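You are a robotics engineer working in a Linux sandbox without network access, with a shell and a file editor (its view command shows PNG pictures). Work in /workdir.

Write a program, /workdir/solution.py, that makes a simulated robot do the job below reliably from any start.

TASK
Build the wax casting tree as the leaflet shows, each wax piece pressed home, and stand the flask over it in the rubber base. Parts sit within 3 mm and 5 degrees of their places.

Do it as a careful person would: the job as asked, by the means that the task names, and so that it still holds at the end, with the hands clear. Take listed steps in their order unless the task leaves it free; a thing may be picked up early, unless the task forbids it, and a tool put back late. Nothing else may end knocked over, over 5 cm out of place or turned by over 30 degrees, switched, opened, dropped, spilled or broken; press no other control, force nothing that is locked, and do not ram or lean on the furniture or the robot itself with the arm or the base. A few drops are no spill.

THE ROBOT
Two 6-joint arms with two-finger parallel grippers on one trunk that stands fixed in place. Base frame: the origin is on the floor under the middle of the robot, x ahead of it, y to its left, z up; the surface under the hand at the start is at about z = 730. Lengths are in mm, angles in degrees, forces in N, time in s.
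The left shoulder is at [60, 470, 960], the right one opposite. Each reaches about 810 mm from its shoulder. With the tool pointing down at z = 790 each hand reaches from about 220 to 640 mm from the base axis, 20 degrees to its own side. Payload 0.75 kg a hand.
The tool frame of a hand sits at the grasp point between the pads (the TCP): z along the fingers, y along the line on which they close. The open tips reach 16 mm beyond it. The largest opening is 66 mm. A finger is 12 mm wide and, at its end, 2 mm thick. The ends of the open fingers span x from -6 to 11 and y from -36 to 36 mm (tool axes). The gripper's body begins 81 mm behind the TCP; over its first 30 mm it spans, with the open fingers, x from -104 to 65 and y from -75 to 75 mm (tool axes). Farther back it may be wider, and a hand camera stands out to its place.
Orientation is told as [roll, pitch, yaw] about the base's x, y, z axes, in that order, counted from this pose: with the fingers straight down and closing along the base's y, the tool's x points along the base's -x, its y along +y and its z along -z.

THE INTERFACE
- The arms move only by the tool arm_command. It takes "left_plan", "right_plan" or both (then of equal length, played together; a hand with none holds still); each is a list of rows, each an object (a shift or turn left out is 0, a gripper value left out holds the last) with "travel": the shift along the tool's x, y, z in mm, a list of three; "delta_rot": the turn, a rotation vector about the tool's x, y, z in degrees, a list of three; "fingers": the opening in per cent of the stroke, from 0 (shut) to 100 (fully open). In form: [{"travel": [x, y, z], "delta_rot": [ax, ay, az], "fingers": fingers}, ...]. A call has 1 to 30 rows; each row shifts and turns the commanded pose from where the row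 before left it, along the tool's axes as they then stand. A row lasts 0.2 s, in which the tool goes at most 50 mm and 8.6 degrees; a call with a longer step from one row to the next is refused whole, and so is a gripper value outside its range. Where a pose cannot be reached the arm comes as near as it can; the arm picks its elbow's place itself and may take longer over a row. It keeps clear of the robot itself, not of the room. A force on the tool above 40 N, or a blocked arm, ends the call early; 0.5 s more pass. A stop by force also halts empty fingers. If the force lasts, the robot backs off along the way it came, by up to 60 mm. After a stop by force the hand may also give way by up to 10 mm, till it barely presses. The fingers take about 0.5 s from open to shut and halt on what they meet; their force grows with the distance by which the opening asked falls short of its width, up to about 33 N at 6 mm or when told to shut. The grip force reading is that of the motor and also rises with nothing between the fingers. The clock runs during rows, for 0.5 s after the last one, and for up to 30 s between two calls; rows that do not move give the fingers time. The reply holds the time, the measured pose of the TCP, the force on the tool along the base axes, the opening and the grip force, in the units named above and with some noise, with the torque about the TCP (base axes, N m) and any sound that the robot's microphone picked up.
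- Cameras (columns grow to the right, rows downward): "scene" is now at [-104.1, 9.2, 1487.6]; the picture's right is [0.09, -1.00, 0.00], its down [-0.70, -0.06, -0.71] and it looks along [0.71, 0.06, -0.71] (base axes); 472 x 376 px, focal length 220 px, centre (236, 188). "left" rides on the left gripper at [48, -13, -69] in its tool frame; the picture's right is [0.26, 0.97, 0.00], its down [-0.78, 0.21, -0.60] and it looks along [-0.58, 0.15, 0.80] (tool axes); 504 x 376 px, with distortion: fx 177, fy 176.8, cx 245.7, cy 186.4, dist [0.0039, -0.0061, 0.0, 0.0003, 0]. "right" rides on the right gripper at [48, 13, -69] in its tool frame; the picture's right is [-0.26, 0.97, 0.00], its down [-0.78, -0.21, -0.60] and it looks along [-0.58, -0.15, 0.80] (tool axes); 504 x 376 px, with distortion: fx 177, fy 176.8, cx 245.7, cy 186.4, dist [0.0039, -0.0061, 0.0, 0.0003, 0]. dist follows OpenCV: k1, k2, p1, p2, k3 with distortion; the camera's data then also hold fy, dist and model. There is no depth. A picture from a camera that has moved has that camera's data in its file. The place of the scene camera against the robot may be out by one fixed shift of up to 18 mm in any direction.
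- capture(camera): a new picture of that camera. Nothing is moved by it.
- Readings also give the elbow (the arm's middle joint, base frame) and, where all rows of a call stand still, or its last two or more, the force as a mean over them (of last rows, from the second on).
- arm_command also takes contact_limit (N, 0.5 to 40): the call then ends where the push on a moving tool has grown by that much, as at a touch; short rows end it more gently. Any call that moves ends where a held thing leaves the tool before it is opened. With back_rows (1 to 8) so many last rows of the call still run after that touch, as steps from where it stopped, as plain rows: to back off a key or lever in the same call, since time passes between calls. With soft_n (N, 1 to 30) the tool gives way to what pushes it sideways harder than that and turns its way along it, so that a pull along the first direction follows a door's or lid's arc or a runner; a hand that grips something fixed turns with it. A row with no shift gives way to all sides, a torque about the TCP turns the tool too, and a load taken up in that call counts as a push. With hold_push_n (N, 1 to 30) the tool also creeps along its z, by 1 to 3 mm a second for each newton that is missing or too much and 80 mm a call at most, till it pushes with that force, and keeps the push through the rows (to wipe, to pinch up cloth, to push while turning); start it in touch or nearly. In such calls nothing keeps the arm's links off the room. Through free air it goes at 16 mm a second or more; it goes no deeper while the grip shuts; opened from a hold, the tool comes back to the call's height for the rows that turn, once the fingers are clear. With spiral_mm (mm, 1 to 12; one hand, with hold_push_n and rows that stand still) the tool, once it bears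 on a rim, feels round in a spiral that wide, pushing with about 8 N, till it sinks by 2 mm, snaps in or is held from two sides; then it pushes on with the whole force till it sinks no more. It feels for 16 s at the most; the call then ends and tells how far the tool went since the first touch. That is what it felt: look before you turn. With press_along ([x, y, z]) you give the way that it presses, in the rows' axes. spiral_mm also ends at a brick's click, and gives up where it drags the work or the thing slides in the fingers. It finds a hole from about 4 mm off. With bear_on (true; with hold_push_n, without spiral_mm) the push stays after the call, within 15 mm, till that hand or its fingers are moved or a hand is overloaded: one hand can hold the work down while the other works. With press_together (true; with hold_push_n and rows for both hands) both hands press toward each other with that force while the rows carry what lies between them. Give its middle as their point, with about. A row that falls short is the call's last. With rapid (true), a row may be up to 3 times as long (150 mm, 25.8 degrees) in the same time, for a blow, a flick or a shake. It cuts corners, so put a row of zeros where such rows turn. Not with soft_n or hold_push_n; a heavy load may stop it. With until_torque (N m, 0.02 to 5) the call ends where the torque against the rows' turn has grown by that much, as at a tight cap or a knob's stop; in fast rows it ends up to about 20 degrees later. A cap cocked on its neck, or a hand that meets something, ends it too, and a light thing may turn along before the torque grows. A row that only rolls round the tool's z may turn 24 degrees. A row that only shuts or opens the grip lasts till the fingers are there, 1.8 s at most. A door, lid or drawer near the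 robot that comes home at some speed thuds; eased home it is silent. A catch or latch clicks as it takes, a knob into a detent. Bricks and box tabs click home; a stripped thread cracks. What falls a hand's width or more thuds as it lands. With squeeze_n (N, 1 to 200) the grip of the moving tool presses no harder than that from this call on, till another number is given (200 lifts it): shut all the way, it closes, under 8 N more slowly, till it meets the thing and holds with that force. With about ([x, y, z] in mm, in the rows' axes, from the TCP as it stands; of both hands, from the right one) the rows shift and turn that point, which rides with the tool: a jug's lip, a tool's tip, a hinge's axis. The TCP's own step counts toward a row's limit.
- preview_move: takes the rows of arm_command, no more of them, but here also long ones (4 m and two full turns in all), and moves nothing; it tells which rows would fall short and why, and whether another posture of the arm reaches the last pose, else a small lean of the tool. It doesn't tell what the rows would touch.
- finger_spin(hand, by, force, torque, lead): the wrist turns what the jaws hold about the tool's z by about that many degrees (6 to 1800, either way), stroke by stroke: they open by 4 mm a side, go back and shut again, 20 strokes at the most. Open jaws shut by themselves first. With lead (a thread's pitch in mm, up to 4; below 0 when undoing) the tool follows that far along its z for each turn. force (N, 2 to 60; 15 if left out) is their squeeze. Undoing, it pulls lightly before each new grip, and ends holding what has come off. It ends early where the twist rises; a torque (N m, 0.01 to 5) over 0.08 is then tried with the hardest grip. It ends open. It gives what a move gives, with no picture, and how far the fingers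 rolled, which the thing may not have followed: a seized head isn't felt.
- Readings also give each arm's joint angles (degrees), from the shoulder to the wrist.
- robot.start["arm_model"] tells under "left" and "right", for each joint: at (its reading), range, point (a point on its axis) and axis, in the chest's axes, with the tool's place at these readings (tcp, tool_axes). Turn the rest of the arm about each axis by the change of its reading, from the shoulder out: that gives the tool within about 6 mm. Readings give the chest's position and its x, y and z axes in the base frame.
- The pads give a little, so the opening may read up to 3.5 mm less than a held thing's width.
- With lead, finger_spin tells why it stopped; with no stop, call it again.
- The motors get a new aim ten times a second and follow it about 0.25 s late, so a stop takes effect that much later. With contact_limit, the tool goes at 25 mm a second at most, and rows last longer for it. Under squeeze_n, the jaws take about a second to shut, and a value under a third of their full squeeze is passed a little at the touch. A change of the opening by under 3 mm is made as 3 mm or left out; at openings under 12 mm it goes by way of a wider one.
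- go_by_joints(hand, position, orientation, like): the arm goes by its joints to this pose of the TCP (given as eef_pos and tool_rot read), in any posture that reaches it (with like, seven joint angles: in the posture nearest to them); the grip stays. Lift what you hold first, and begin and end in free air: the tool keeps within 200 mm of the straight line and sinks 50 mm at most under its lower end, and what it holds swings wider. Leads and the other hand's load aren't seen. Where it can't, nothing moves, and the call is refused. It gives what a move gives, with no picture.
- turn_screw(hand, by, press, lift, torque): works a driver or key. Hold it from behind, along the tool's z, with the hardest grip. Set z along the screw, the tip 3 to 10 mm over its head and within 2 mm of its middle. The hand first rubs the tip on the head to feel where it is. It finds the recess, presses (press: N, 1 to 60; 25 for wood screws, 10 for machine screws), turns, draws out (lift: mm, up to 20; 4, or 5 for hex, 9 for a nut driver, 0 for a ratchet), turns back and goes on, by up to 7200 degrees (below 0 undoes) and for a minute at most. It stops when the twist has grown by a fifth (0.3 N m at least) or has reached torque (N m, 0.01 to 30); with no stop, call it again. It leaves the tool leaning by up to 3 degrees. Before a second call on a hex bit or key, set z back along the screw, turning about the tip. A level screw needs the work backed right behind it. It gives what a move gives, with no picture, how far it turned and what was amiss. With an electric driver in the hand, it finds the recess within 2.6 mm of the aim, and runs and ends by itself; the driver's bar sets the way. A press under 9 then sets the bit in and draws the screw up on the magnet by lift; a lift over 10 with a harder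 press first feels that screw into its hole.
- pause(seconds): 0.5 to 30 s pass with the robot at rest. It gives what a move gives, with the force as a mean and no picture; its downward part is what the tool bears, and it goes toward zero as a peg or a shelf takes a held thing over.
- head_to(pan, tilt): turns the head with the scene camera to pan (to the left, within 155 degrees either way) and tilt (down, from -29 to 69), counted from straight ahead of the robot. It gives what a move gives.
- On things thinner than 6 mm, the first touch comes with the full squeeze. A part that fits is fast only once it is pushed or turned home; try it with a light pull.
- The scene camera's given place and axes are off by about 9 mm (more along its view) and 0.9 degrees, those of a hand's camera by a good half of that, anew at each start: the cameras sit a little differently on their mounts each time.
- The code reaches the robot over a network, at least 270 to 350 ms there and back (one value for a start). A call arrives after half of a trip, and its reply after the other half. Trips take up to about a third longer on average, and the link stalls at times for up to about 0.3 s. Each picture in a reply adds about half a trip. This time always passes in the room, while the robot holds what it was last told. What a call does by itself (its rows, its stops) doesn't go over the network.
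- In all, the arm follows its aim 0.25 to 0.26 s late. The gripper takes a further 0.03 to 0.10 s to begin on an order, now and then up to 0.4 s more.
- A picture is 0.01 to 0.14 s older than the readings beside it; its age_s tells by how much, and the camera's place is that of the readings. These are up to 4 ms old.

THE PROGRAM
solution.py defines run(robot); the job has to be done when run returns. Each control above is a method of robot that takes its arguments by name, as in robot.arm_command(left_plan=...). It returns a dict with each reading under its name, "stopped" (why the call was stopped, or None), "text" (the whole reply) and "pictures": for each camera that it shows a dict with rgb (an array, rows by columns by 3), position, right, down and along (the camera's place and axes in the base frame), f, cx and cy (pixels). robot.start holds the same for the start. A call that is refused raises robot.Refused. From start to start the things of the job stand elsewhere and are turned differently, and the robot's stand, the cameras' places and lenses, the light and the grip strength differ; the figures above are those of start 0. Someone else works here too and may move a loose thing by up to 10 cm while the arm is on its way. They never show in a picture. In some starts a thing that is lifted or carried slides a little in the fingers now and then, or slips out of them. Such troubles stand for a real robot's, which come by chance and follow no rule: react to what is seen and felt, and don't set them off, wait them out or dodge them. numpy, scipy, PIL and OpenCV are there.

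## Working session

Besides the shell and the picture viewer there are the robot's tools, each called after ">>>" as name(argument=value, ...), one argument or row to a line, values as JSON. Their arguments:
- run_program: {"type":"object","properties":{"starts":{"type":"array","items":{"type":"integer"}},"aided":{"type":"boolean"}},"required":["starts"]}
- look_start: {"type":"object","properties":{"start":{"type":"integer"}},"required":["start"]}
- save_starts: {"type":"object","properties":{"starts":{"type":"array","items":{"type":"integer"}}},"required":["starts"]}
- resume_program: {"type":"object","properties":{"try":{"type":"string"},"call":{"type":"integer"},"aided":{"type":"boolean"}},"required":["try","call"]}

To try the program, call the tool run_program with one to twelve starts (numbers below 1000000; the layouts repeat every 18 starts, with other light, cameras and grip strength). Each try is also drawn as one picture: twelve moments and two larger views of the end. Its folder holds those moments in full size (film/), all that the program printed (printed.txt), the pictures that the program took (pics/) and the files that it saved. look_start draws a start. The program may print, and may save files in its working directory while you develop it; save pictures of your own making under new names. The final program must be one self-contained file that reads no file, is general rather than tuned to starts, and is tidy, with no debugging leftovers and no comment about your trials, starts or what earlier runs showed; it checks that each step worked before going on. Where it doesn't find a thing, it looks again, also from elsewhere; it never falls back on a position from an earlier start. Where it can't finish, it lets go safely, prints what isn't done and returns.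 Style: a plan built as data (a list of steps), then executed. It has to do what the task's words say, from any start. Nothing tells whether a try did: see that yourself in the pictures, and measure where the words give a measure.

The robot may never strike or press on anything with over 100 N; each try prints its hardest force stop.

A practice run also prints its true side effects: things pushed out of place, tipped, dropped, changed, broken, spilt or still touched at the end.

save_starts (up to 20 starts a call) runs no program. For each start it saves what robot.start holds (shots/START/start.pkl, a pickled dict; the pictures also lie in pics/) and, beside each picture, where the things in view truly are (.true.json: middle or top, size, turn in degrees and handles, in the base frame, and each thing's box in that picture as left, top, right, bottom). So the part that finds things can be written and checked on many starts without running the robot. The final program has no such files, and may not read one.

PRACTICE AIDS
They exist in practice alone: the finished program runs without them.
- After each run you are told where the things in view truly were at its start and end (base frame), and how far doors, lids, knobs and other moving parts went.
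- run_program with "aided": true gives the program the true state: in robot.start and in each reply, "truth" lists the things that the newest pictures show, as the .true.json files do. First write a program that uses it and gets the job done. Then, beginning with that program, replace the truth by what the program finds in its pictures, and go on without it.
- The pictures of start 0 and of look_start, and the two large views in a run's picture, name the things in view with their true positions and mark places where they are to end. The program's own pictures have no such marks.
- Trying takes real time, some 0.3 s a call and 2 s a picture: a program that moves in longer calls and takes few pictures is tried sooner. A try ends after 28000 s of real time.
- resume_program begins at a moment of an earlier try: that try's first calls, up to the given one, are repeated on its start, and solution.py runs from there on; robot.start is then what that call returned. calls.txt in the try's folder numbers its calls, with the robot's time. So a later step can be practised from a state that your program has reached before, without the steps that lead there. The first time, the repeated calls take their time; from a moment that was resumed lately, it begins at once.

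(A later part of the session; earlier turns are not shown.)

View /workdir/v/a.png

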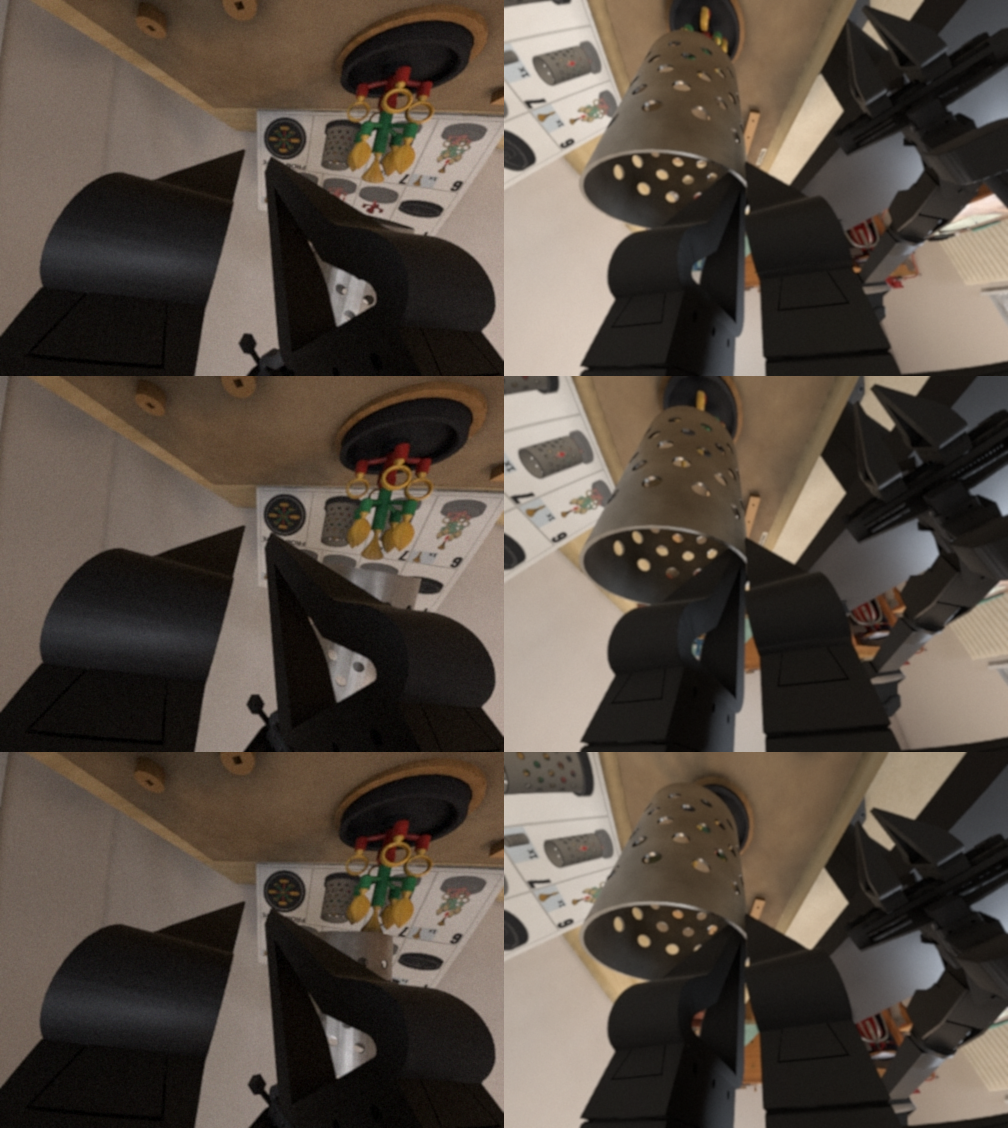

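View /workdir/v/b.png

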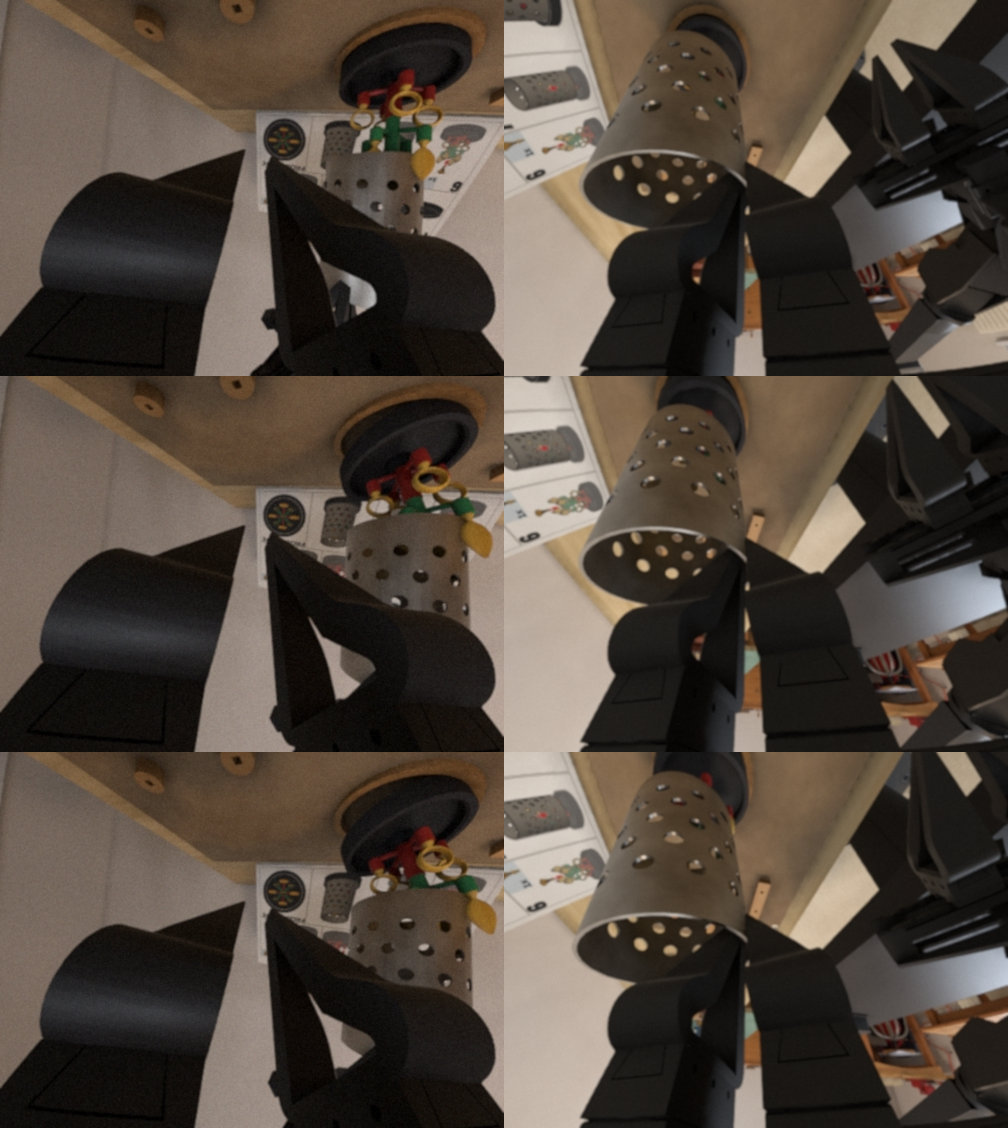

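```bash
cd /workdir && cat src/e_arm*; cat env.py
```

```text
# ---------------------------------------------------------------------------------------- arms

JOINTS = [0, 1, 3, 4, 5, 6]
TOOL_DOWN = np.diag([-1.0, 1.0, -1.0])
FULL_GAP = 66.0
JOINT_ERRORS = np.array([1.3, 0.7, 0.8, 3, 2, 3, 0.4, 0.4, 0.4, 0.3]) * DEG  # six offsets and four flexes
STOPS = np.array([180, 69.5, 180, 180, 180, 180])  # the farthest aim of each joint in a push


def picture_pose(picture):
    axes = np.c_[picture["right"], picture["down"], picture["along"]]
    return pose(Rotation.from_matrix(axes).as_matrix(), picture["position"])


def within_limits(q):
    return ((q > [-100, -60, 21, -150, 12, -168]) & (q < [100, 67, 150, 150, 120, 168])).all(-1)


class Kinematics:
    """A six-joint arm with a spherical wrist, as the robot's own model describes it."""

    def __init__(self, model, chest):
        self.at = np.array(model["at"])[JOINTS]
        self.points, self.axes = np.array(model["point"])[JOINTS] + chest, unit(np.array(model["axis"])[JOINTS])
        self.tool = pose(Rotation.from_matrix(np.array(model["tool_axes"]).T).as_matrix(), model["tcp"] + chest)
        self.tool, self.points, self.axes = self.chain(np.zeros(6))
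        self.at = np.zeros(6)
        self.shoulder, elbow, wrist = self.points[[1, 2, 4]]
        self.upper, self.fore = elbow - self.shoulder, wrist - elbow
        self.wrist = carry(inverse(self.tool), wrist)
        self.signs = np.sign([self.axes[0, 2], self.axes[3] @ self.fore, self.axes[5] @ self.fore])

    def chain(self, q):
        """The tool's pose and each joint's point and axis."""
        T, points, axes = np.eye(4), [], []
        for point, axis, angle in zip(self.points, self.axes, (q - self.at) * DEG):
            points.append(carry(T, point))
            axes.append(T[:3, :3] @ axis)
            R = turn(axis * angle)
            T = T @ pose(R, point - R @ point)
        return T @ self.tool, np.array(points), np.array(axes)

    def forward(self, q):
        return self.chain(q)[0]

    def solve(self, poses):
        """Joint angles, elbow up and wrist bent down, for tool poses; NaN where out of reach."""
        poses = np.reshape(poses, (-1, 4, 4))
        x, y, z = (poses[:, :3, :3] @ self.wrist + poses[:, :3, 3] - self.shoulder).T
        a, b, far = np.linalg.norm(self.upper), np.linalg.norm(self.fore), np.sqrt(x * x + y * y + z * z)
        rise, azimuth = np.arctan2(z, np.hypot(x, y)), np.arctan2(y, x)
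        upper = rise + np.arccos(np.clip((a * a + far * far - b * b) / (2 * a * far), -1, 1))
        fore = rise - np.arccos(np.clip((b * b + far * far - a * a) / (2 * b * far), -1, 1))
        shoulder = np.arctan2(self.upper[2], self.upper[0]) - upper
        pitch = np.arctan2(self.fore[2], self.fore[0]) - fore
        forearm = Rotation.from_euler("ZY", np.c_[azimuth, pitch])
        wrist = forearm.inv() * Rotation.from_matrix(poses[:, :3, :3] @ self.tool[:3, :3].T)
        roll, bend, spin_ = wrist.as_euler("ZYZ").T
        q = np.c_[azimuth * self.signs[0], shoulder, pitch - shoulder,
                  roll * self.signs[1], bend, spin_ * self.signs[2]] / DEG
        q[far > a + b - 1] = np.nan
        return q

    def polish(self, q, T, rounds=2):
        """Newton steps that bring joint angles onto a tool pose."""
        for _ in range(rounds):
            now, points, axes = self.chain(q)
            J = np.vstack([np.cross(axes, now[:3, 3] - points).T, 200 * axes.T])
            error = np.r_[T[:3, 3] - now[:3, 3], 200 * Rotation.from_matrix(T[:3, :3] @ now[:3, :3].T).as_rotvec()]
            q = q + J.T @ np.linalg.solve(J @ J.T + 25 * np.eye(6), error) / DEG
        return q


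class Joints:
    """The end of an arm's chain: the joint readings, their offsets and their flex under gravity."""

    def __init__(self, belief, kinematics):
        self.belief, self.kinematics = belief, kinematics
        self.q, self.errors = np.zeros(6), np.zeros(10)
        self.slot = belief.add(self, JOINT_ERRORS)
        self.cache = None, None

    def absorb(self, x):
        self.errors = self.errors + x / DEG

    def effects(self, q):
        """The change of each joint angle for each error."""
        upper, fore = np.sin(q[1] * DEG), np.sin((q[1] + q[2]) * DEG)
        ahead, (roll, bend) = np.cos((q[1] + q[2]) * DEG), q[3:5] * DEG
        hand = fore * np.cos(bend) + ahead * np.sin(bend) * np.cos(roll)
        loads = [(0.6 * upper + 0.4 * fore + 0.1 * hand), 0.8 * fore + 0.2 * hand,
                 -fore * np.sin(bend) * np.sin(roll), fore * np.cos(bend) * np.cos(roll) + ahead * np.sin(bend)]
        return np.c_[np.eye(6), np.eye(6)[:, 1:5] * loads]

    def offset(self, q):
        return self.effects(q) @ self.errors

    def chain(self, x=None):
        q = self.q + self.effects(self.q) @ (self.errors if x is None else self.errors + x[self.slot] / DEG)
        if not np.array_equal(q, self.cache[0]):
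            self.cache = q, self.kinematics.chain(q)
        return self.cache[1]

    def world(self, x=None):
        return self.chain(x)[0]

    def jacobian(self):
        _, points, axes = self.chain()
        J = np.zeros((6, len(self.belief.P)))
        J[:, self.slot] = np.vstack([np.cross(points, axes).T, axes.T]) @ self.effects(self.q)
        return J


# Each joint is a spring (N m a degree) between its aim and its angle. Within a band of lag (degrees)
# friction holds it and it only creeps (time constant in s); the readings show a share of that friction.
STIFFNESS = np.array([3.5, 3.75, 7.3, 1.1, 2.4, 0.9])
BAND = np.array([[-0.125, -1.5, -0.39, -0.19, -0.2, -0.18], [0.125, 0.89, 0.31, 0.19, 0.2, 0.18]])
CREEP = np.array([10, 50, 10, 12, 12, 12])
FRICTION_SHOWN = 0.57
NUDGES = np.array(list(itertools.product(range(-3, 4), repeat=3)))
WANDER = spread(0.5, 0.15)
FINGERS = [finger(side) for side in (-1, 1)]
FINGER_COVERS = [finger(side, grow=0.9) for side in (-1, 1)]
HOUSING = Shape((ROBOT, [box((-27, 27), (-76, 76), (-128, -81)), box((-104, -20), (-23, 23), (-155, -88)),
                         post(0, 0, -235, -128, 32, sides=8)]))
LINK = Shape((ROBOT, [post(0, 0, -20, 320, 32, sides=8)]))


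def finger_balls(shape):
    """Balls (x, y, z, radius) that trace the surface of a finger."""
    balls = []
    for part in shape.parts:
        low, high = part.reshape(2, 4, 3)
        for share in np.linspace(0, 1, 10 if part[:, 2].max() > 0 else 2, endpoint=False):
            corners = low + share * (high - low)
            balls += [[*(a + b) / 2, 0] for a, b in itertools.combinations_with_replacement(corners, 2)]
    return np.unique(np.round(balls, 2), axis=0)


FINGER_BALLS = [finger_balls(shape) for shape in FINGERS]
HOUSING_BALLS = np.array([[x, y, z, 14] for x in (-14, 14) for y in range(-64, 65, 16) for z in (-94, -115)]
                         + [[x, y, z, 15] for x in (-91, -68, -40) for y in (-10, 10) for z in (-103, -124, -142)]
                         + [[0, 0, z, 36] for z in (-150, -175, -200)], float)


class Arm:
    """One arm with its gripper and camera."""

    def __init__(self, world, name):
        self.world, self.name, self.belief = world, name, world.belief
        start, belief = world.robot.start, world.belief
        self.kinematics = Kinematics(start["arm_model"][name], np.array(start["chest position"]))
        self.joints = Joints(belief, self.kinematics)
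        self.tool = Frame(belief, self.joints, np.eye(4), WANDER)
        self.fingers = [Body(belief, "finger", shape, self.tool, np.eye(4)) for shape in FINGERS]
        self.covers = [Body(belief, "finger", shape, self.tool, np.eye(4)) for shape in FINGER_COVERS]
        self.links = [Body(belief, "link", LINK, None, np.eye(4)) for _ in range(2)]
        self.housing = Body(belief, "housing", HOUSING, self.tool, np.eye(4))
        self.parts = self.covers + [self.housing] + self.links
        self.move, self.weight, self.droop = None, 0, np.zeros(6)
        self.read(start)
        self.mount = inverse(self.kinematics.forward(self.q)) @ picture_pose(start["pictures"][name])
        self.camera = Frame(belief, self.tool, self.mount, spread((3, 3, 8), 0.5))
        self.command = self.q.copy()
        View(start["pictures"][name], self.camera).fit(self.fingers, self.fingers, world.rng)

    @property
    def q(self):
        return self.joints.q

    @property
    def held(self):
        return self.move and self.move.body

    def read(self, reply):
        R = Rotation.from_euler("xyz", reply[self.name + "_tool_rot"], degrees=True).as_matrix() @ TOOL_DOWN
        angles = np.array(reply[self.name + "_joint angles"])[JOINTS]
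        self.moved_to(self.kinematics.polish(angles, pose(R, reply[self.name + "_eef_pos"])))
        self.gap = reply[self.name + "_finger_gap"]
        self.force = np.array(reply.get(self.name + "_mean force", reply[self.name + "_force"]))
        _, points, axes = self.joints.chain()
        torques = np.cross(axes, points[4] - points) @ self.force / 1000 + axes @ reply[self.name + "_torque"]
        self.lag = -(torques / STIFFNESS + self.droop) / FRICTION_SHOWN
        for side, plain, cover in zip((-1, 1), self.fingers, self.covers):
            plain.T = cover.T = shift(y=side * self.gap / 2)

    def moved_to(self, q):
        """Takes new joint readings; what was learnt of the local error fades with the distance."""
        kept, slot, P = np.exp(-np.linalg.norm(q - self.q) / 60), self.tool.slot, self.belief.P
        P[slot, :] *= kept
        P[:, slot] *= kept
        self.tool.loosen(WANDER * np.sqrt(1 - kept ** 2))
        self.tool.T, self.joints.q = twist(kept * untwist(self.tool.T)), q
        _, points, axes = self.joints.chain()
        for link, a, b in zip(self.links, points[[1, 2]], points[[2, 4]]):
            link.T = pose(np.c_[np.cross(axes[1], unit(b - a)), axes[1], unit(b - a)], a)

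    def view(self):
        picture = self.world.ask("capture", camera=self.name)["pictures"][self.name]
        self.moved_to(self.kinematics.polish(self.q, picture_pose(picture) @ inverse(self.mount)))
        return View(picture, self.camera)

    def angles_for(self, poses):
        """The joint readings at which the tool truly stands at these poses; NaN where it cannot."""
        q = self.kinematics.solve(poses @ inverse(self.tool.T)) - self.joints.offset(self.q)
        q[~within_limits(q)] = np.nan
        return q

    def exact(self, T):
        q = self.kinematics.solve(T @ inverse(self.tool.T))[0]
        if np.isnan(q).any():
            raise Trouble(f"the {self.name} arm cannot reach")
        q = self.kinematics.polish(q, T @ inverse(self.tool.T))
        return q - self.joints.offset(q - self.joints.offset(q))

    def balls(self, q, gap, load=()):
        """Points and radii that cover the arm and the balls of its load."""
        T, points, _ = self.kinematics.chain(q + self.joints.offset(q))
        x, y, z = self.camera.T[:3, 3]
        local = np.vstack([FINGER_BALLS[0] - [0, gap / 2, 0, 0], FINGER_BALLS[1] + [0, gap / 2, 0, 0], HOUSING_BALLS,
                           [[self.mount[0, 3] + 6, self.mount[1, 3], self.mount[2, 3] - 7, 15], [x, y, z, 4]],
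                           np.reshape(load, (-1, 4))])
        links = np.vstack([np.linspace(points[4], points[2], 8), np.linspace(points[2], points[1], 8)[1:5]])
        return (np.vstack([carry(T @ self.tool.T, local[:, :3]), links]),
                np.r_[local[:, 3], np.full(len(links), 38)])

    def droop_at(self, q):
        """How far ahead each joint has to be aimed to bear the weight of the held thing."""
        if not self.weight:
            return np.zeros(6)
        T, points, axes = self.kinematics.chain(q)
        levers = np.cross(axes, carry(T @ self.held.T, self.held.shape.middle) - points)[:, 2]
        return self.weight * levers / 1000 / STIFFNESS

    def send(self, commands, gap=None):
        """Plays joint commands, a row for each; tells whether all of them ran."""
        rows, last = [], self.kinematics.forward(self.command + self.droop)
        for command in commands:
            self.droop = self.droop_at(command)
            goal = self.kinematics.forward(command + self.droop)
            step = untwist(inverse(last) @ goal)
            count = int(max(np.linalg.norm(step[:3]) / 49, np.linalg.norm(step[3:]) / DEG / 8.4)) + 1
            for left in range(count, 0, -1):
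                step = untwist(inverse(last) @ goal) / left
                step[:3] = step[:3].round(1)
                rows.append({"travel": step[:3].tolist(), "delta_rot": (step[3:] / DEG).tolist()})
                last = last @ twist(step)
        if gap is not None:
            rows[0]["fingers"] = float(np.clip(100 * gap / FULL_GAP, 0, 100))
        self.command = np.array(commands[-1])
        return self.play(rows, last)

    def play(self, rows, goal):
        for first in range(0, len(rows), 30):
            reply = self.world.ask("arm_command", **{self.name + "_plan": rows[first:first + 30]})
            if reply["stopped"] or "out of reach" in reply["text"]:
                self.command = self.q - self.droop
                return False
        self.command = self.kinematics.polish(self.command + self.droop, goal) - self.droop
        return True

    def follow(self, path, gap=None, relax=True):
        """Moves along a joint path, aiming ahead of each joint by as much as its friction needs."""
        aims, lag = [], np.clip(self.command - self.q, *BAND)
        for before, q in zip([self.q, *path], path):
            lag = np.clip(lag + (q - before) * 20, *BAND)
            aims.append(q + lag)
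        lead = int(abs(aims[0][1] - path[0][1] - self.command[1] + self.q[1]) / 0.8)
        aims = list(np.linspace(self.command, aims[0], lead + 2)[1:]) + aims[1:]
        done = self.send(aims + [aims[-1]] + [path[-1] if relax else aims[-1]] * 3, gap)
        self.trim()
        return done

    def trim(self):
        """In free air and without a weight the force readings tell where the joints are really aimed."""
        if not self.weight and (np.abs(self.lag - np.clip(self.lag, *BAND)) < 0.4).all():
            self.command += 0.4 * (self.q + self.lag - self.command)

    def levers(self, point):
        """The shift of a point of the hand for one degree of each joint."""
        _, points, axes = self.joints.chain()
        return np.cross(axes, point - points).T * DEG

    def per_mm(self, q):
        """The turn of each joint that shifts the tool by one mm along each axis."""
        T, points, axes = self.kinematics.chain(q)
        return np.linalg.inv(np.vstack([np.cross(axes, T[:3, 3] - points).T * DEG, axes.T]))[:, :3]

    def nudge(self, point, error, weights):
        """Shifts the aim so that slip and creep will carry a point of the hand by `error`.

        The aim is not turned, as the robot follows small turns only coarsely.
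        """
        T, per_mm = self.joints.world(), self.per_mm(self.q)
        lag, best = (self.lag + self.command - self.q) / 2, np.zeros(3)
        band = np.minimum(BAND[0], lag), np.maximum(BAND[1], lag)
        for size in (3, 1, 0.3, 0.1):
            shifts = best + size * NUDGES
            lags = lag + shifts @ per_mm.T
            moves = lags - np.clip(lags, *band) * np.exp(-2 / CREEP)
            misses = (moves @ self.levers(point).T - error) * weights
            best = shifts[((misses ** 2).sum(1) + 0.01 * (shifts ** 2).sum(1)).argmin()]
        travel = (best @ T[:3, :3]).round(1)
        goal = self.kinematics.forward(self.command + self.droop) @ shift(*travel)
        if not self.play([{"travel": travel.tolist()}, {}, {}], goal):
            raise Trouble(f"the {self.name} arm was stopped")

    def press(self, goal, point, force, sway=0):
        """Aims at a pose such that a point of the hand bears straight down, wiggling by sway (mm) to free it."""
        goal = self.exact(goal)
        torques = self.levers(point).T @ (-force * EZ) / DEG / 1000
        aim = goal + torques / STIFFNESS + np.clip((goal - self.q) * 5, *BAND)
        wiggle = np.vstack([circle(0.5 * sway, 5), circle(sway, 5)[1:]]) if sway else np.zeros((1, 2))
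        aims = [aim + self.per_mm(aim)[:, :2] @ side for side in wiggle]
        self.send([np.minimum(q, STOPS) for q in [(self.command + aim) / 2, *aims, aim, aim]])

    def slacken(self):
        self.send(list(np.linspace(self.command, self.q, 4)[1:]) + [self.q] * 2)

    def grip(self, gap, rest=3):
        self.send([self.command] * rest, gap)

    def glide(self, a, b, speed=30):
        """A joint path from a to b that starts and ends gently; speed is in mm a row."""
        step = untwist(inverse(self.kinematics.forward(a)) @ self.kinematics.forward(b))
        length = max(np.linalg.norm(step[:3]), 5.5 * np.linalg.norm(step[3:]) / DEG, 4.5 * np.abs(b - a).max())
        share = np.linspace(0, 1, int(1.3 * length / speed) + 3)[1:]
        return list(a + np.outer(share - 0.6 * np.sin(2 * np.pi * share) / (2 * np.pi), b - a))

    def slide(self, goal, step=5, relax=True):
        """Moves the tool along a straight line; step is in mm a row."""
        start = self.tool.world()
        way = untwist(inverse(start) @ goal)
        count = int(max(np.linalg.norm(way[:3]), 2 * np.linalg.norm(way[3:]) / DEG) / step) + 1
        if not self.follow([self.exact(between(start, goal, (i + 1) / count)) for i in range(count)], relax=relax):
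            raise Trouble(f"the {self.name} arm was stopped")


def lean(azimuth, tilt, roll=0):
    """The tool pointing down, tilted towards an azimuth with its camera beneath, then rolled."""
    return spin(azimuth) @ spin(-tilt, EY) @ pose(TOOL_DOWN) @ spin(roll)


import glob,pickle,sys,time
exec(''.join(open(f).read() for f in sorted(glob.glob('/workdir/src/*.py'))))
from tools import up,save,grid,plot,rot,rd
np.set_printoptions(suppress=True,precision=2,linewidth=160)
def dev(run):
    path=(glob.glob(f'/workdir/runs/{run}/dev.pkl') or glob.glob(f'/workdir/runs/{run}*/dev.pkl'))[0];Z={};C={}
    class U(pickle.Unpickler):
        def persistent_load(s,i):
            if i not in C:
                if i//60 not in Z: Z[i//60]=np.load(path[:-7]+'rgb_%d.npz'%(i//60))
                C[i]=Z[i//60]['arr_%d'%(i%60)]
            return C[i]
    return U(open(path,'rb')).load()
def toolpose(r,h): return pose(Rotation.from_euler('xyz',r[h+'_tool_rot'],degrees=True).as_matrix()@TOOL_DOWN,r[h+'_eef_pos'])
def series(D,h):
    S=D['log'][0][2];K=Kinematics(S['arm_model'][h],np.array(S['chest position']));C=toolpose(S,h);out=[]
    for i,(n,k,r) in enumerate(D['log']):
        if n!='arm_command' or h+'_plan' not in k: continue
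        for row in k[h+'_plan']: C=C@twist(np.r_[np.round(row.get('travel',[0]*3),1),np.radians(row.get('delta_rot',[0]*3))])
        raw=np.array(r[h+'_joint angles'])[JOINTS];q=K.polish(raw,toolpose(r,h));c=K.polish(K.solve(C)[0],C)
        T,P,A=K.chain(q);tau=np.cross(A,T[:3,3]-P)@r[h+'_force']/1000+A@r[h+'_torque']
        if r['stopped']: C=toolpose(r,h)
        out.append(dict(i=i,t=r['time_s'],raw=raw,q=q,c=c,tau=tau,F=np.array(r[h+'_force']),p=T[:3,3]))
    return {k:np.array([o[k] for o in out]) for k in out[0]}
def series2(D,h):
    S=D['log'][0][2];K=Kinematics(S['arm_model'][h],np.array(S['chest position']));C=toolpose(S,h);out=[]
    for i,(n,k,r) in enumerate(D['log']):
        if h+'_eef_pos' not in r: continue
        for row in k.get(h+'_plan',[]): C=C@twist(np.r_[np.round(row.get('travel',[0]*3),1),np.radians(row.get('delta_rot',[0]*3))])
        raw=np.array(r[h+'_joint angles'])[JOINTS];q=K.polish(raw,toolpose(r,h));c=K.polish(K.solve(C)[0],C)
        T,P,A=K.chain(q);F=np.array(r.get(h+'_mean force',r[h+'_force']));M=np.array(r[h+'_torque']);Jv=np.cross(A,P[4]-P)/1000
        if r.get('stopped'): C=toolpose(r,h)
        out.append(dict(i=i,t=r['time_s'],raw=raw,q=q,c=c,tau=Jv@F+A@M,F=F,M=M,p=T[:3,3],Jv=Jv,A=A))
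    return {k:np.array([o[k] for o in out]) for k in out[0]}
_x=open('/workdir/xk_old.py').read();exec(_x[_x.index('def _named'):_x.index('def spiral')])
class Rb: pass
SURV={1:2444,3:2019,4:2149,10:1827,17:2026}
def survey(s): return unstash(Rb(),'survey_%d'%SURV[s])
```

```bash
cd /workdir && cat xk.py xt.py mk.sh; grep -n "FLASK\|GREEN_\|RED_\|BASE_" src/b_models* | head -50
```

```text
# shared experiment helpers (development only)
import os, pickle, types
def log(*a):
    with open('trace.txt','a') as f: print('[%d %.0fs]'%(ncall(),DEV.get('t',0)),*a,file=f)
def ncall(): return len(DEV['log'])-1+DEV.get('base',0)
def rel(a,T):
    x=untwist(inverse(T)@a.world());x[3:]/=DEG;return x.round(1)
def _named():
    g=globals();d={'class:'+k:v for k,v in g.items() if isinstance(v,(type,types.FunctionType)) and v.__module__==World.__module__}
    d.update({'shape:'+k:v for k,v in SHAPES.items()});d.update({'f%d'%i:v for i,v in enumerate(FINGERS+FINGER_COVERS+[HOUSING,LINK])});d['PARKED']=PARKED;return d
def stash(W):
    ids={id(v):k for k,v in _named().items()};ids[id(W.robot)]='robot'
    class P(pickle.Pickler):
        def persistent_id(s,o): return ids.get(id(o))
    with open('st_%d.pkl'%ncall(),'wb') as f: P(f).dump((W,DEV['plan'],DEV['step']))
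    log('STASH')
def unstash(robot,path):
    d={**_named(),'robot':robot}
    class U(pickle.Unpickler):
        def persistent_load(s,k): return d[k]
    return U(open(path,'rb')).load()
def hook(name,f,owner=None):
    if owner: o=getattr(owner,name);setattr(owner,name,lambda *a,**k:f(o,*a,**k))
    else: o=globals()[name];globals()[name]=lambda *a,**k:f(o,*a,**k)
# tracing (development only)
RESUME=None
def _doubt(self, other):
    J = adjoint(inverse(self.world())) @ (self.jacobian() - other.jacobian())
    return np.sqrt(np.diag(J @ self.belief.P @ J.T))
Frame.doubt=_doubt
START=int(os.getcwd().split('start')[-1].split('_')[0]) if 'start' in os.getcwd() else -1
exec_cfg=dict(
STEPS={},
DROPS={},
)#CFG
STEPS=exec_cfg['STEPS'].get(START);DROPS=list(exec_cfg['DROPS'].get(START,[]));COUNT={}
def _follow(o,arm,path,gap=None,relax=True):
    if arm.held and DEV.get('drop') is not None and len(path)>9 and np.abs(path[-1]-arm.q).max()>6:
        k=max(1,int(DEV['drop']*len(path)));DEV['drop']=None;o(arm,path[:k]);log('  DROP at',carry(inverse(DEV['W'].board.world()),arm.held.position).round(0))
        arm.grip(arm.gap+14,rest=4);arm.grip(0,rest=4)
        if k<len(path): return o(arm,path[k:],gap,relax)
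        return True
    return o(arm,path,gap,relax)
hook('follow',_follow,Arm)
def _plan(o,W):
    p=o(W)
    if STEPS: p=[p[i] for i in STEPS]
    DEV['plan']=p;DEV['W']=W
    return [(w,(lambda W,*a,i=i,f=f:_step(i,f,W,*a)),a) for i,(w,f,a) in enumerate(p)]
def _step(i,f,W,*a):
    DEV['step']=i;log('=== step',i,DEV['plan'][i][0],'cpu %.0f'%_tm.process_time())
    if 0<i<4 or i>7: stash(W)
    return f(W,*a)
hook('make_plan',_plan)
def _pick(o,W,m):
    g=m.grip;log('PICK',m.arm.name,m.body.name,'at',carry(inverse(W.board.world()),m.body.position).round(1),'tilt %.0f askew %d'%(angle_between(-g.hold[:3,2],EZ),g.askew),'to',m.seat.T[:3,3],'relay' if m.seat.parent is W.board else '','EDGE' if g.width>15 else '','LOW' if g.low else '','cpu %.0f'%_tm.process_time())
    DEV['m']=m;o(W,m);n=m.body.name
    if not getattr(m.body,'was_picked',0):
        m.body.was_picked=1;COUNT[n]=COUNT.get(n,0)+1
        for d in DROPS:
            if d[:2]==(n,COUNT[n]): DEV['drop']=d[2]
    log(' held: gap %.1f slip'%m.arm.gap,_slip(m.arm),'F',m.arm.force.round(0))
def _slip(arm):
    b=arm.held;g=arm.move.grip;x=untwist(inverse(inverse(g.hold)@g.frame)@b.T@g.frame);x[3:]/=DEG;return x.round(1)
hook('pick',_pick)
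def _shut(o,arm,body,grip):
    x=untwist(inverse(body.world()@grip.take)@arm.tool.world());x[3:]/=DEG
    try: o(arm,body,grip)
    finally: log(' shut: off',x.round(1),'gap %.1f'%arm.gap,'F',arm.force.round(0))
hook('shut_on',_shut)
def _at(arm):
    m=DEV['m'];return rel(m.body,m.seat.world()@m.attitude)
def _study(o,W,arm,eyes,*a):
    DEV['note']='study';n=len(DEV['fits'])
    try: o(W,arm,eyes,*a)
    finally:
        b=DEV['m'].body;log('  study',''.join(str(int(f['ok'])) for f in DEV['fits'][n:]),'sup %.2f/%d f%.2f'%(b.support,b.samples,b.footing),'at',_at(arm),'sd',b.doubt(DEV['m'].seat.parent)[:3].round(2),'slip',_slip(arm) if arm.held else '')
hook('study',_study)
def _obs(o,W,arm,seat):
    ok=o(W,arm,seat);log('  observer',ok,carry(inverse(seat.world()),W.other(arm).camera.position).round(0),'own',carry(inverse(seat.world()),arm.camera.position).round(0));return ok
hook('post_observer',_obs)
def _tr(arm):
    if arm.held:
        m=DEV['m'];u=unit((m.seat.world()[:3,3]-arm.kinematics.shoulder)*[1,1,0]);d=m.body.position-m.seat.world()[:3,3]
        DEV.setdefault('tr',[]).append('(%.1f %.1f|%.1f|%.0f)'%(d@u,d@np.cross(EZ,u),_at(arm)[2],arm.force[2]))
def _flush(): t=' '.join(DEV.get('tr',[]));DEV['tr']=[];return t
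def _nudge(o,arm,*a): o(arm,*a);_tr(arm)
hook('nudge',_nudge,Arm)
def _press(o,arm,g,p,f,sway=0): o(arm,g,p,f,sway);DEV.setdefault('tr',[]).append('%d%s:'%(f,'~' if sway else ''));_tr(arm)
hook('press',_press,Arm)
def _lower(o,W,m,*a):
    r=None
    try: r=o(W,m,*a);return r
    finally: log('  lower',r,_flush())
hook('lower',_lower)
def _dip(o,W,m,e):
    _tr(m.arm);DEV['dip']=True
    try: return o(W,m,e)
    finally: DEV['dip']=False;log('  dip',_flush())
hook('hook_in',_dip)
def _slide(o,arm,*a,**k):
    o(arm,*a,**k)
    if DEV.get('dip'): _tr(arm);DEV['tr'].append('%.1f°'%np.hypot(*_at(arm)[3:5]))
hook('slide',_slide,Arm)
def _enter(o,m):
    r=None
    try: r=o(m);return r
    finally: log('  enter',r,_flush(),DEV['W'].sounds)
hook('enter',_enter)
def _push(o,W,m):
    try: o(W,m)
    finally: log('  push',_flush(),W.sounds)
hook('press_home',_push)
def _release(o,W,m):
    try: o(W,m)
    finally: log(' released',m.body.name,'at',rel(m.body,m.seat.world()),'sup %.2f/%d'%(m.body.support,m.body.samples),'base',rel(W.base,W.board.world()))
    stash(W)
hook('release',_release)
def _setdown(o,W,m):
    log(' set_down',m.body.name,'to',m.seat.T[:2,3]);return o(W,m)
hook('set_down',_setdown)
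def _inspect(o,W,b,place):
    DEV['note']='inspect';r=o(W,b,place);log(' inspect',b.name,np.round(place),r,rel(b,W.board.world()),'world',b.middle.round(1),'sup %.2f/%d'%(b.support,b.samples));return r
hook('inspect',_inspect)
def _confirm(o,W,arm,b):
    DEV['note']='confirm';T=b.world()
    try: o(W,arm,b)
    finally: log('  confirm',b.name,'sup %.2f/%d'%(b.support,b.samples),'moved',rel(b,T))
hook('confirm',_confirm)
def _init(o,s,*a): o(s,*a);log('  TROUBLE',a[0] if a else '')
Trouble.__init__=lambda s,*a:_init(Exception.__init__,s,*a)
_job=run
def run(robot):
    if not RESUME: return _job(robot)
    DEV['base']=int(RESUME.split('_')[-1][:-4]);W,DEV['plan'],first=unstash(robot,RESUME);DEV['W']=W
    if first<=2: make_plan(W)
    for i,(w,f,a) in list(enumerate(DEV['plan']))[first:]:
        _step(i,f,W,*a)
#!/bin/bash
# usage: mk.sh [experiment.py]  -> solution.py with the dev wrapper ; mk.sh final -> clean
cd /workdir
if [ "$1" = final ]; then cat src/*.py > solution.py; else cat src/*.py xk.py $1 dev.py > solution.py; fi
python3 -c "import ast;ast.parse(open('solution.py').read())" && wc -l solution.py
11:BOSS_TOP, BASE_FLOOR, BASE_RIM, RACK_TOP = 22.0, 8.0, 20.0, 14.0
12:RED_TOP, RED_CUP_TOP, GREEN_TOP, GREEN_CUP_TOP = 45.5, 29.2, 53.5, 40.5
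13:RED_CUPS = [(27, 0), (0, 27), (-27, 0), (0, -27)]
14:GREEN_CUPS = [(17.7, 17.7), (-17.7, 17.7), (-17.7, -17.7), (17.7, -17.7)]
20:FLASK_RADIUS, FLASK_BORE, FLASK_HEIGHT, FLASK_WEIGHT = 44.3, 42.3, 140.0, 4.5
21:FLASK_HOLES = [(angle + 15 * (row % 2), 30 + 20 * row) for row in range(5) for angle in range(0, 360, 30)]
72:    "base": Shape((RUBBER, tube(45, 52, 0, BASE_RIM) + [post(0, 0, 0, BASE_FLOOR, 48), post(0, 0, 0, BOSS_TOP, 12)]),
74:    "red": tier(RED, [post(0, 0, PEG, RED_TOP, 5.9), post(0, 0, 34, RED_TOP, 6.8)],
75:                square_hole(0, 0, RED_TOP), RED_CUPS, RED_CUP_TOP),
76:    "green": tier(GREEN, [post(0, 0, PEG, GREEN_TOP, 5.9)], round_hole(0, 0, GREEN_TOP), GREEN_CUPS, GREEN_CUP_TOP),
80:    "flask": Shape((STEEL, tube(FLASK_BORE, FLASK_RADIUS, 0, FLASK_HEIGHT)),
81:                   (SHADE, tube(FLASK_BORE - 0.1, FLASK_BORE + 0.1, 0, FLASK_HEIGHT - 0.1)),
82:                   (HOLE, [carry(spin(angle), rod([FLASK_RADIUS, 0, z], [FLASK_RADIUS + 0.15, 0, z], 4.7, sides=10))
83:                           for angle, z in FLASK_HOLES])),
```

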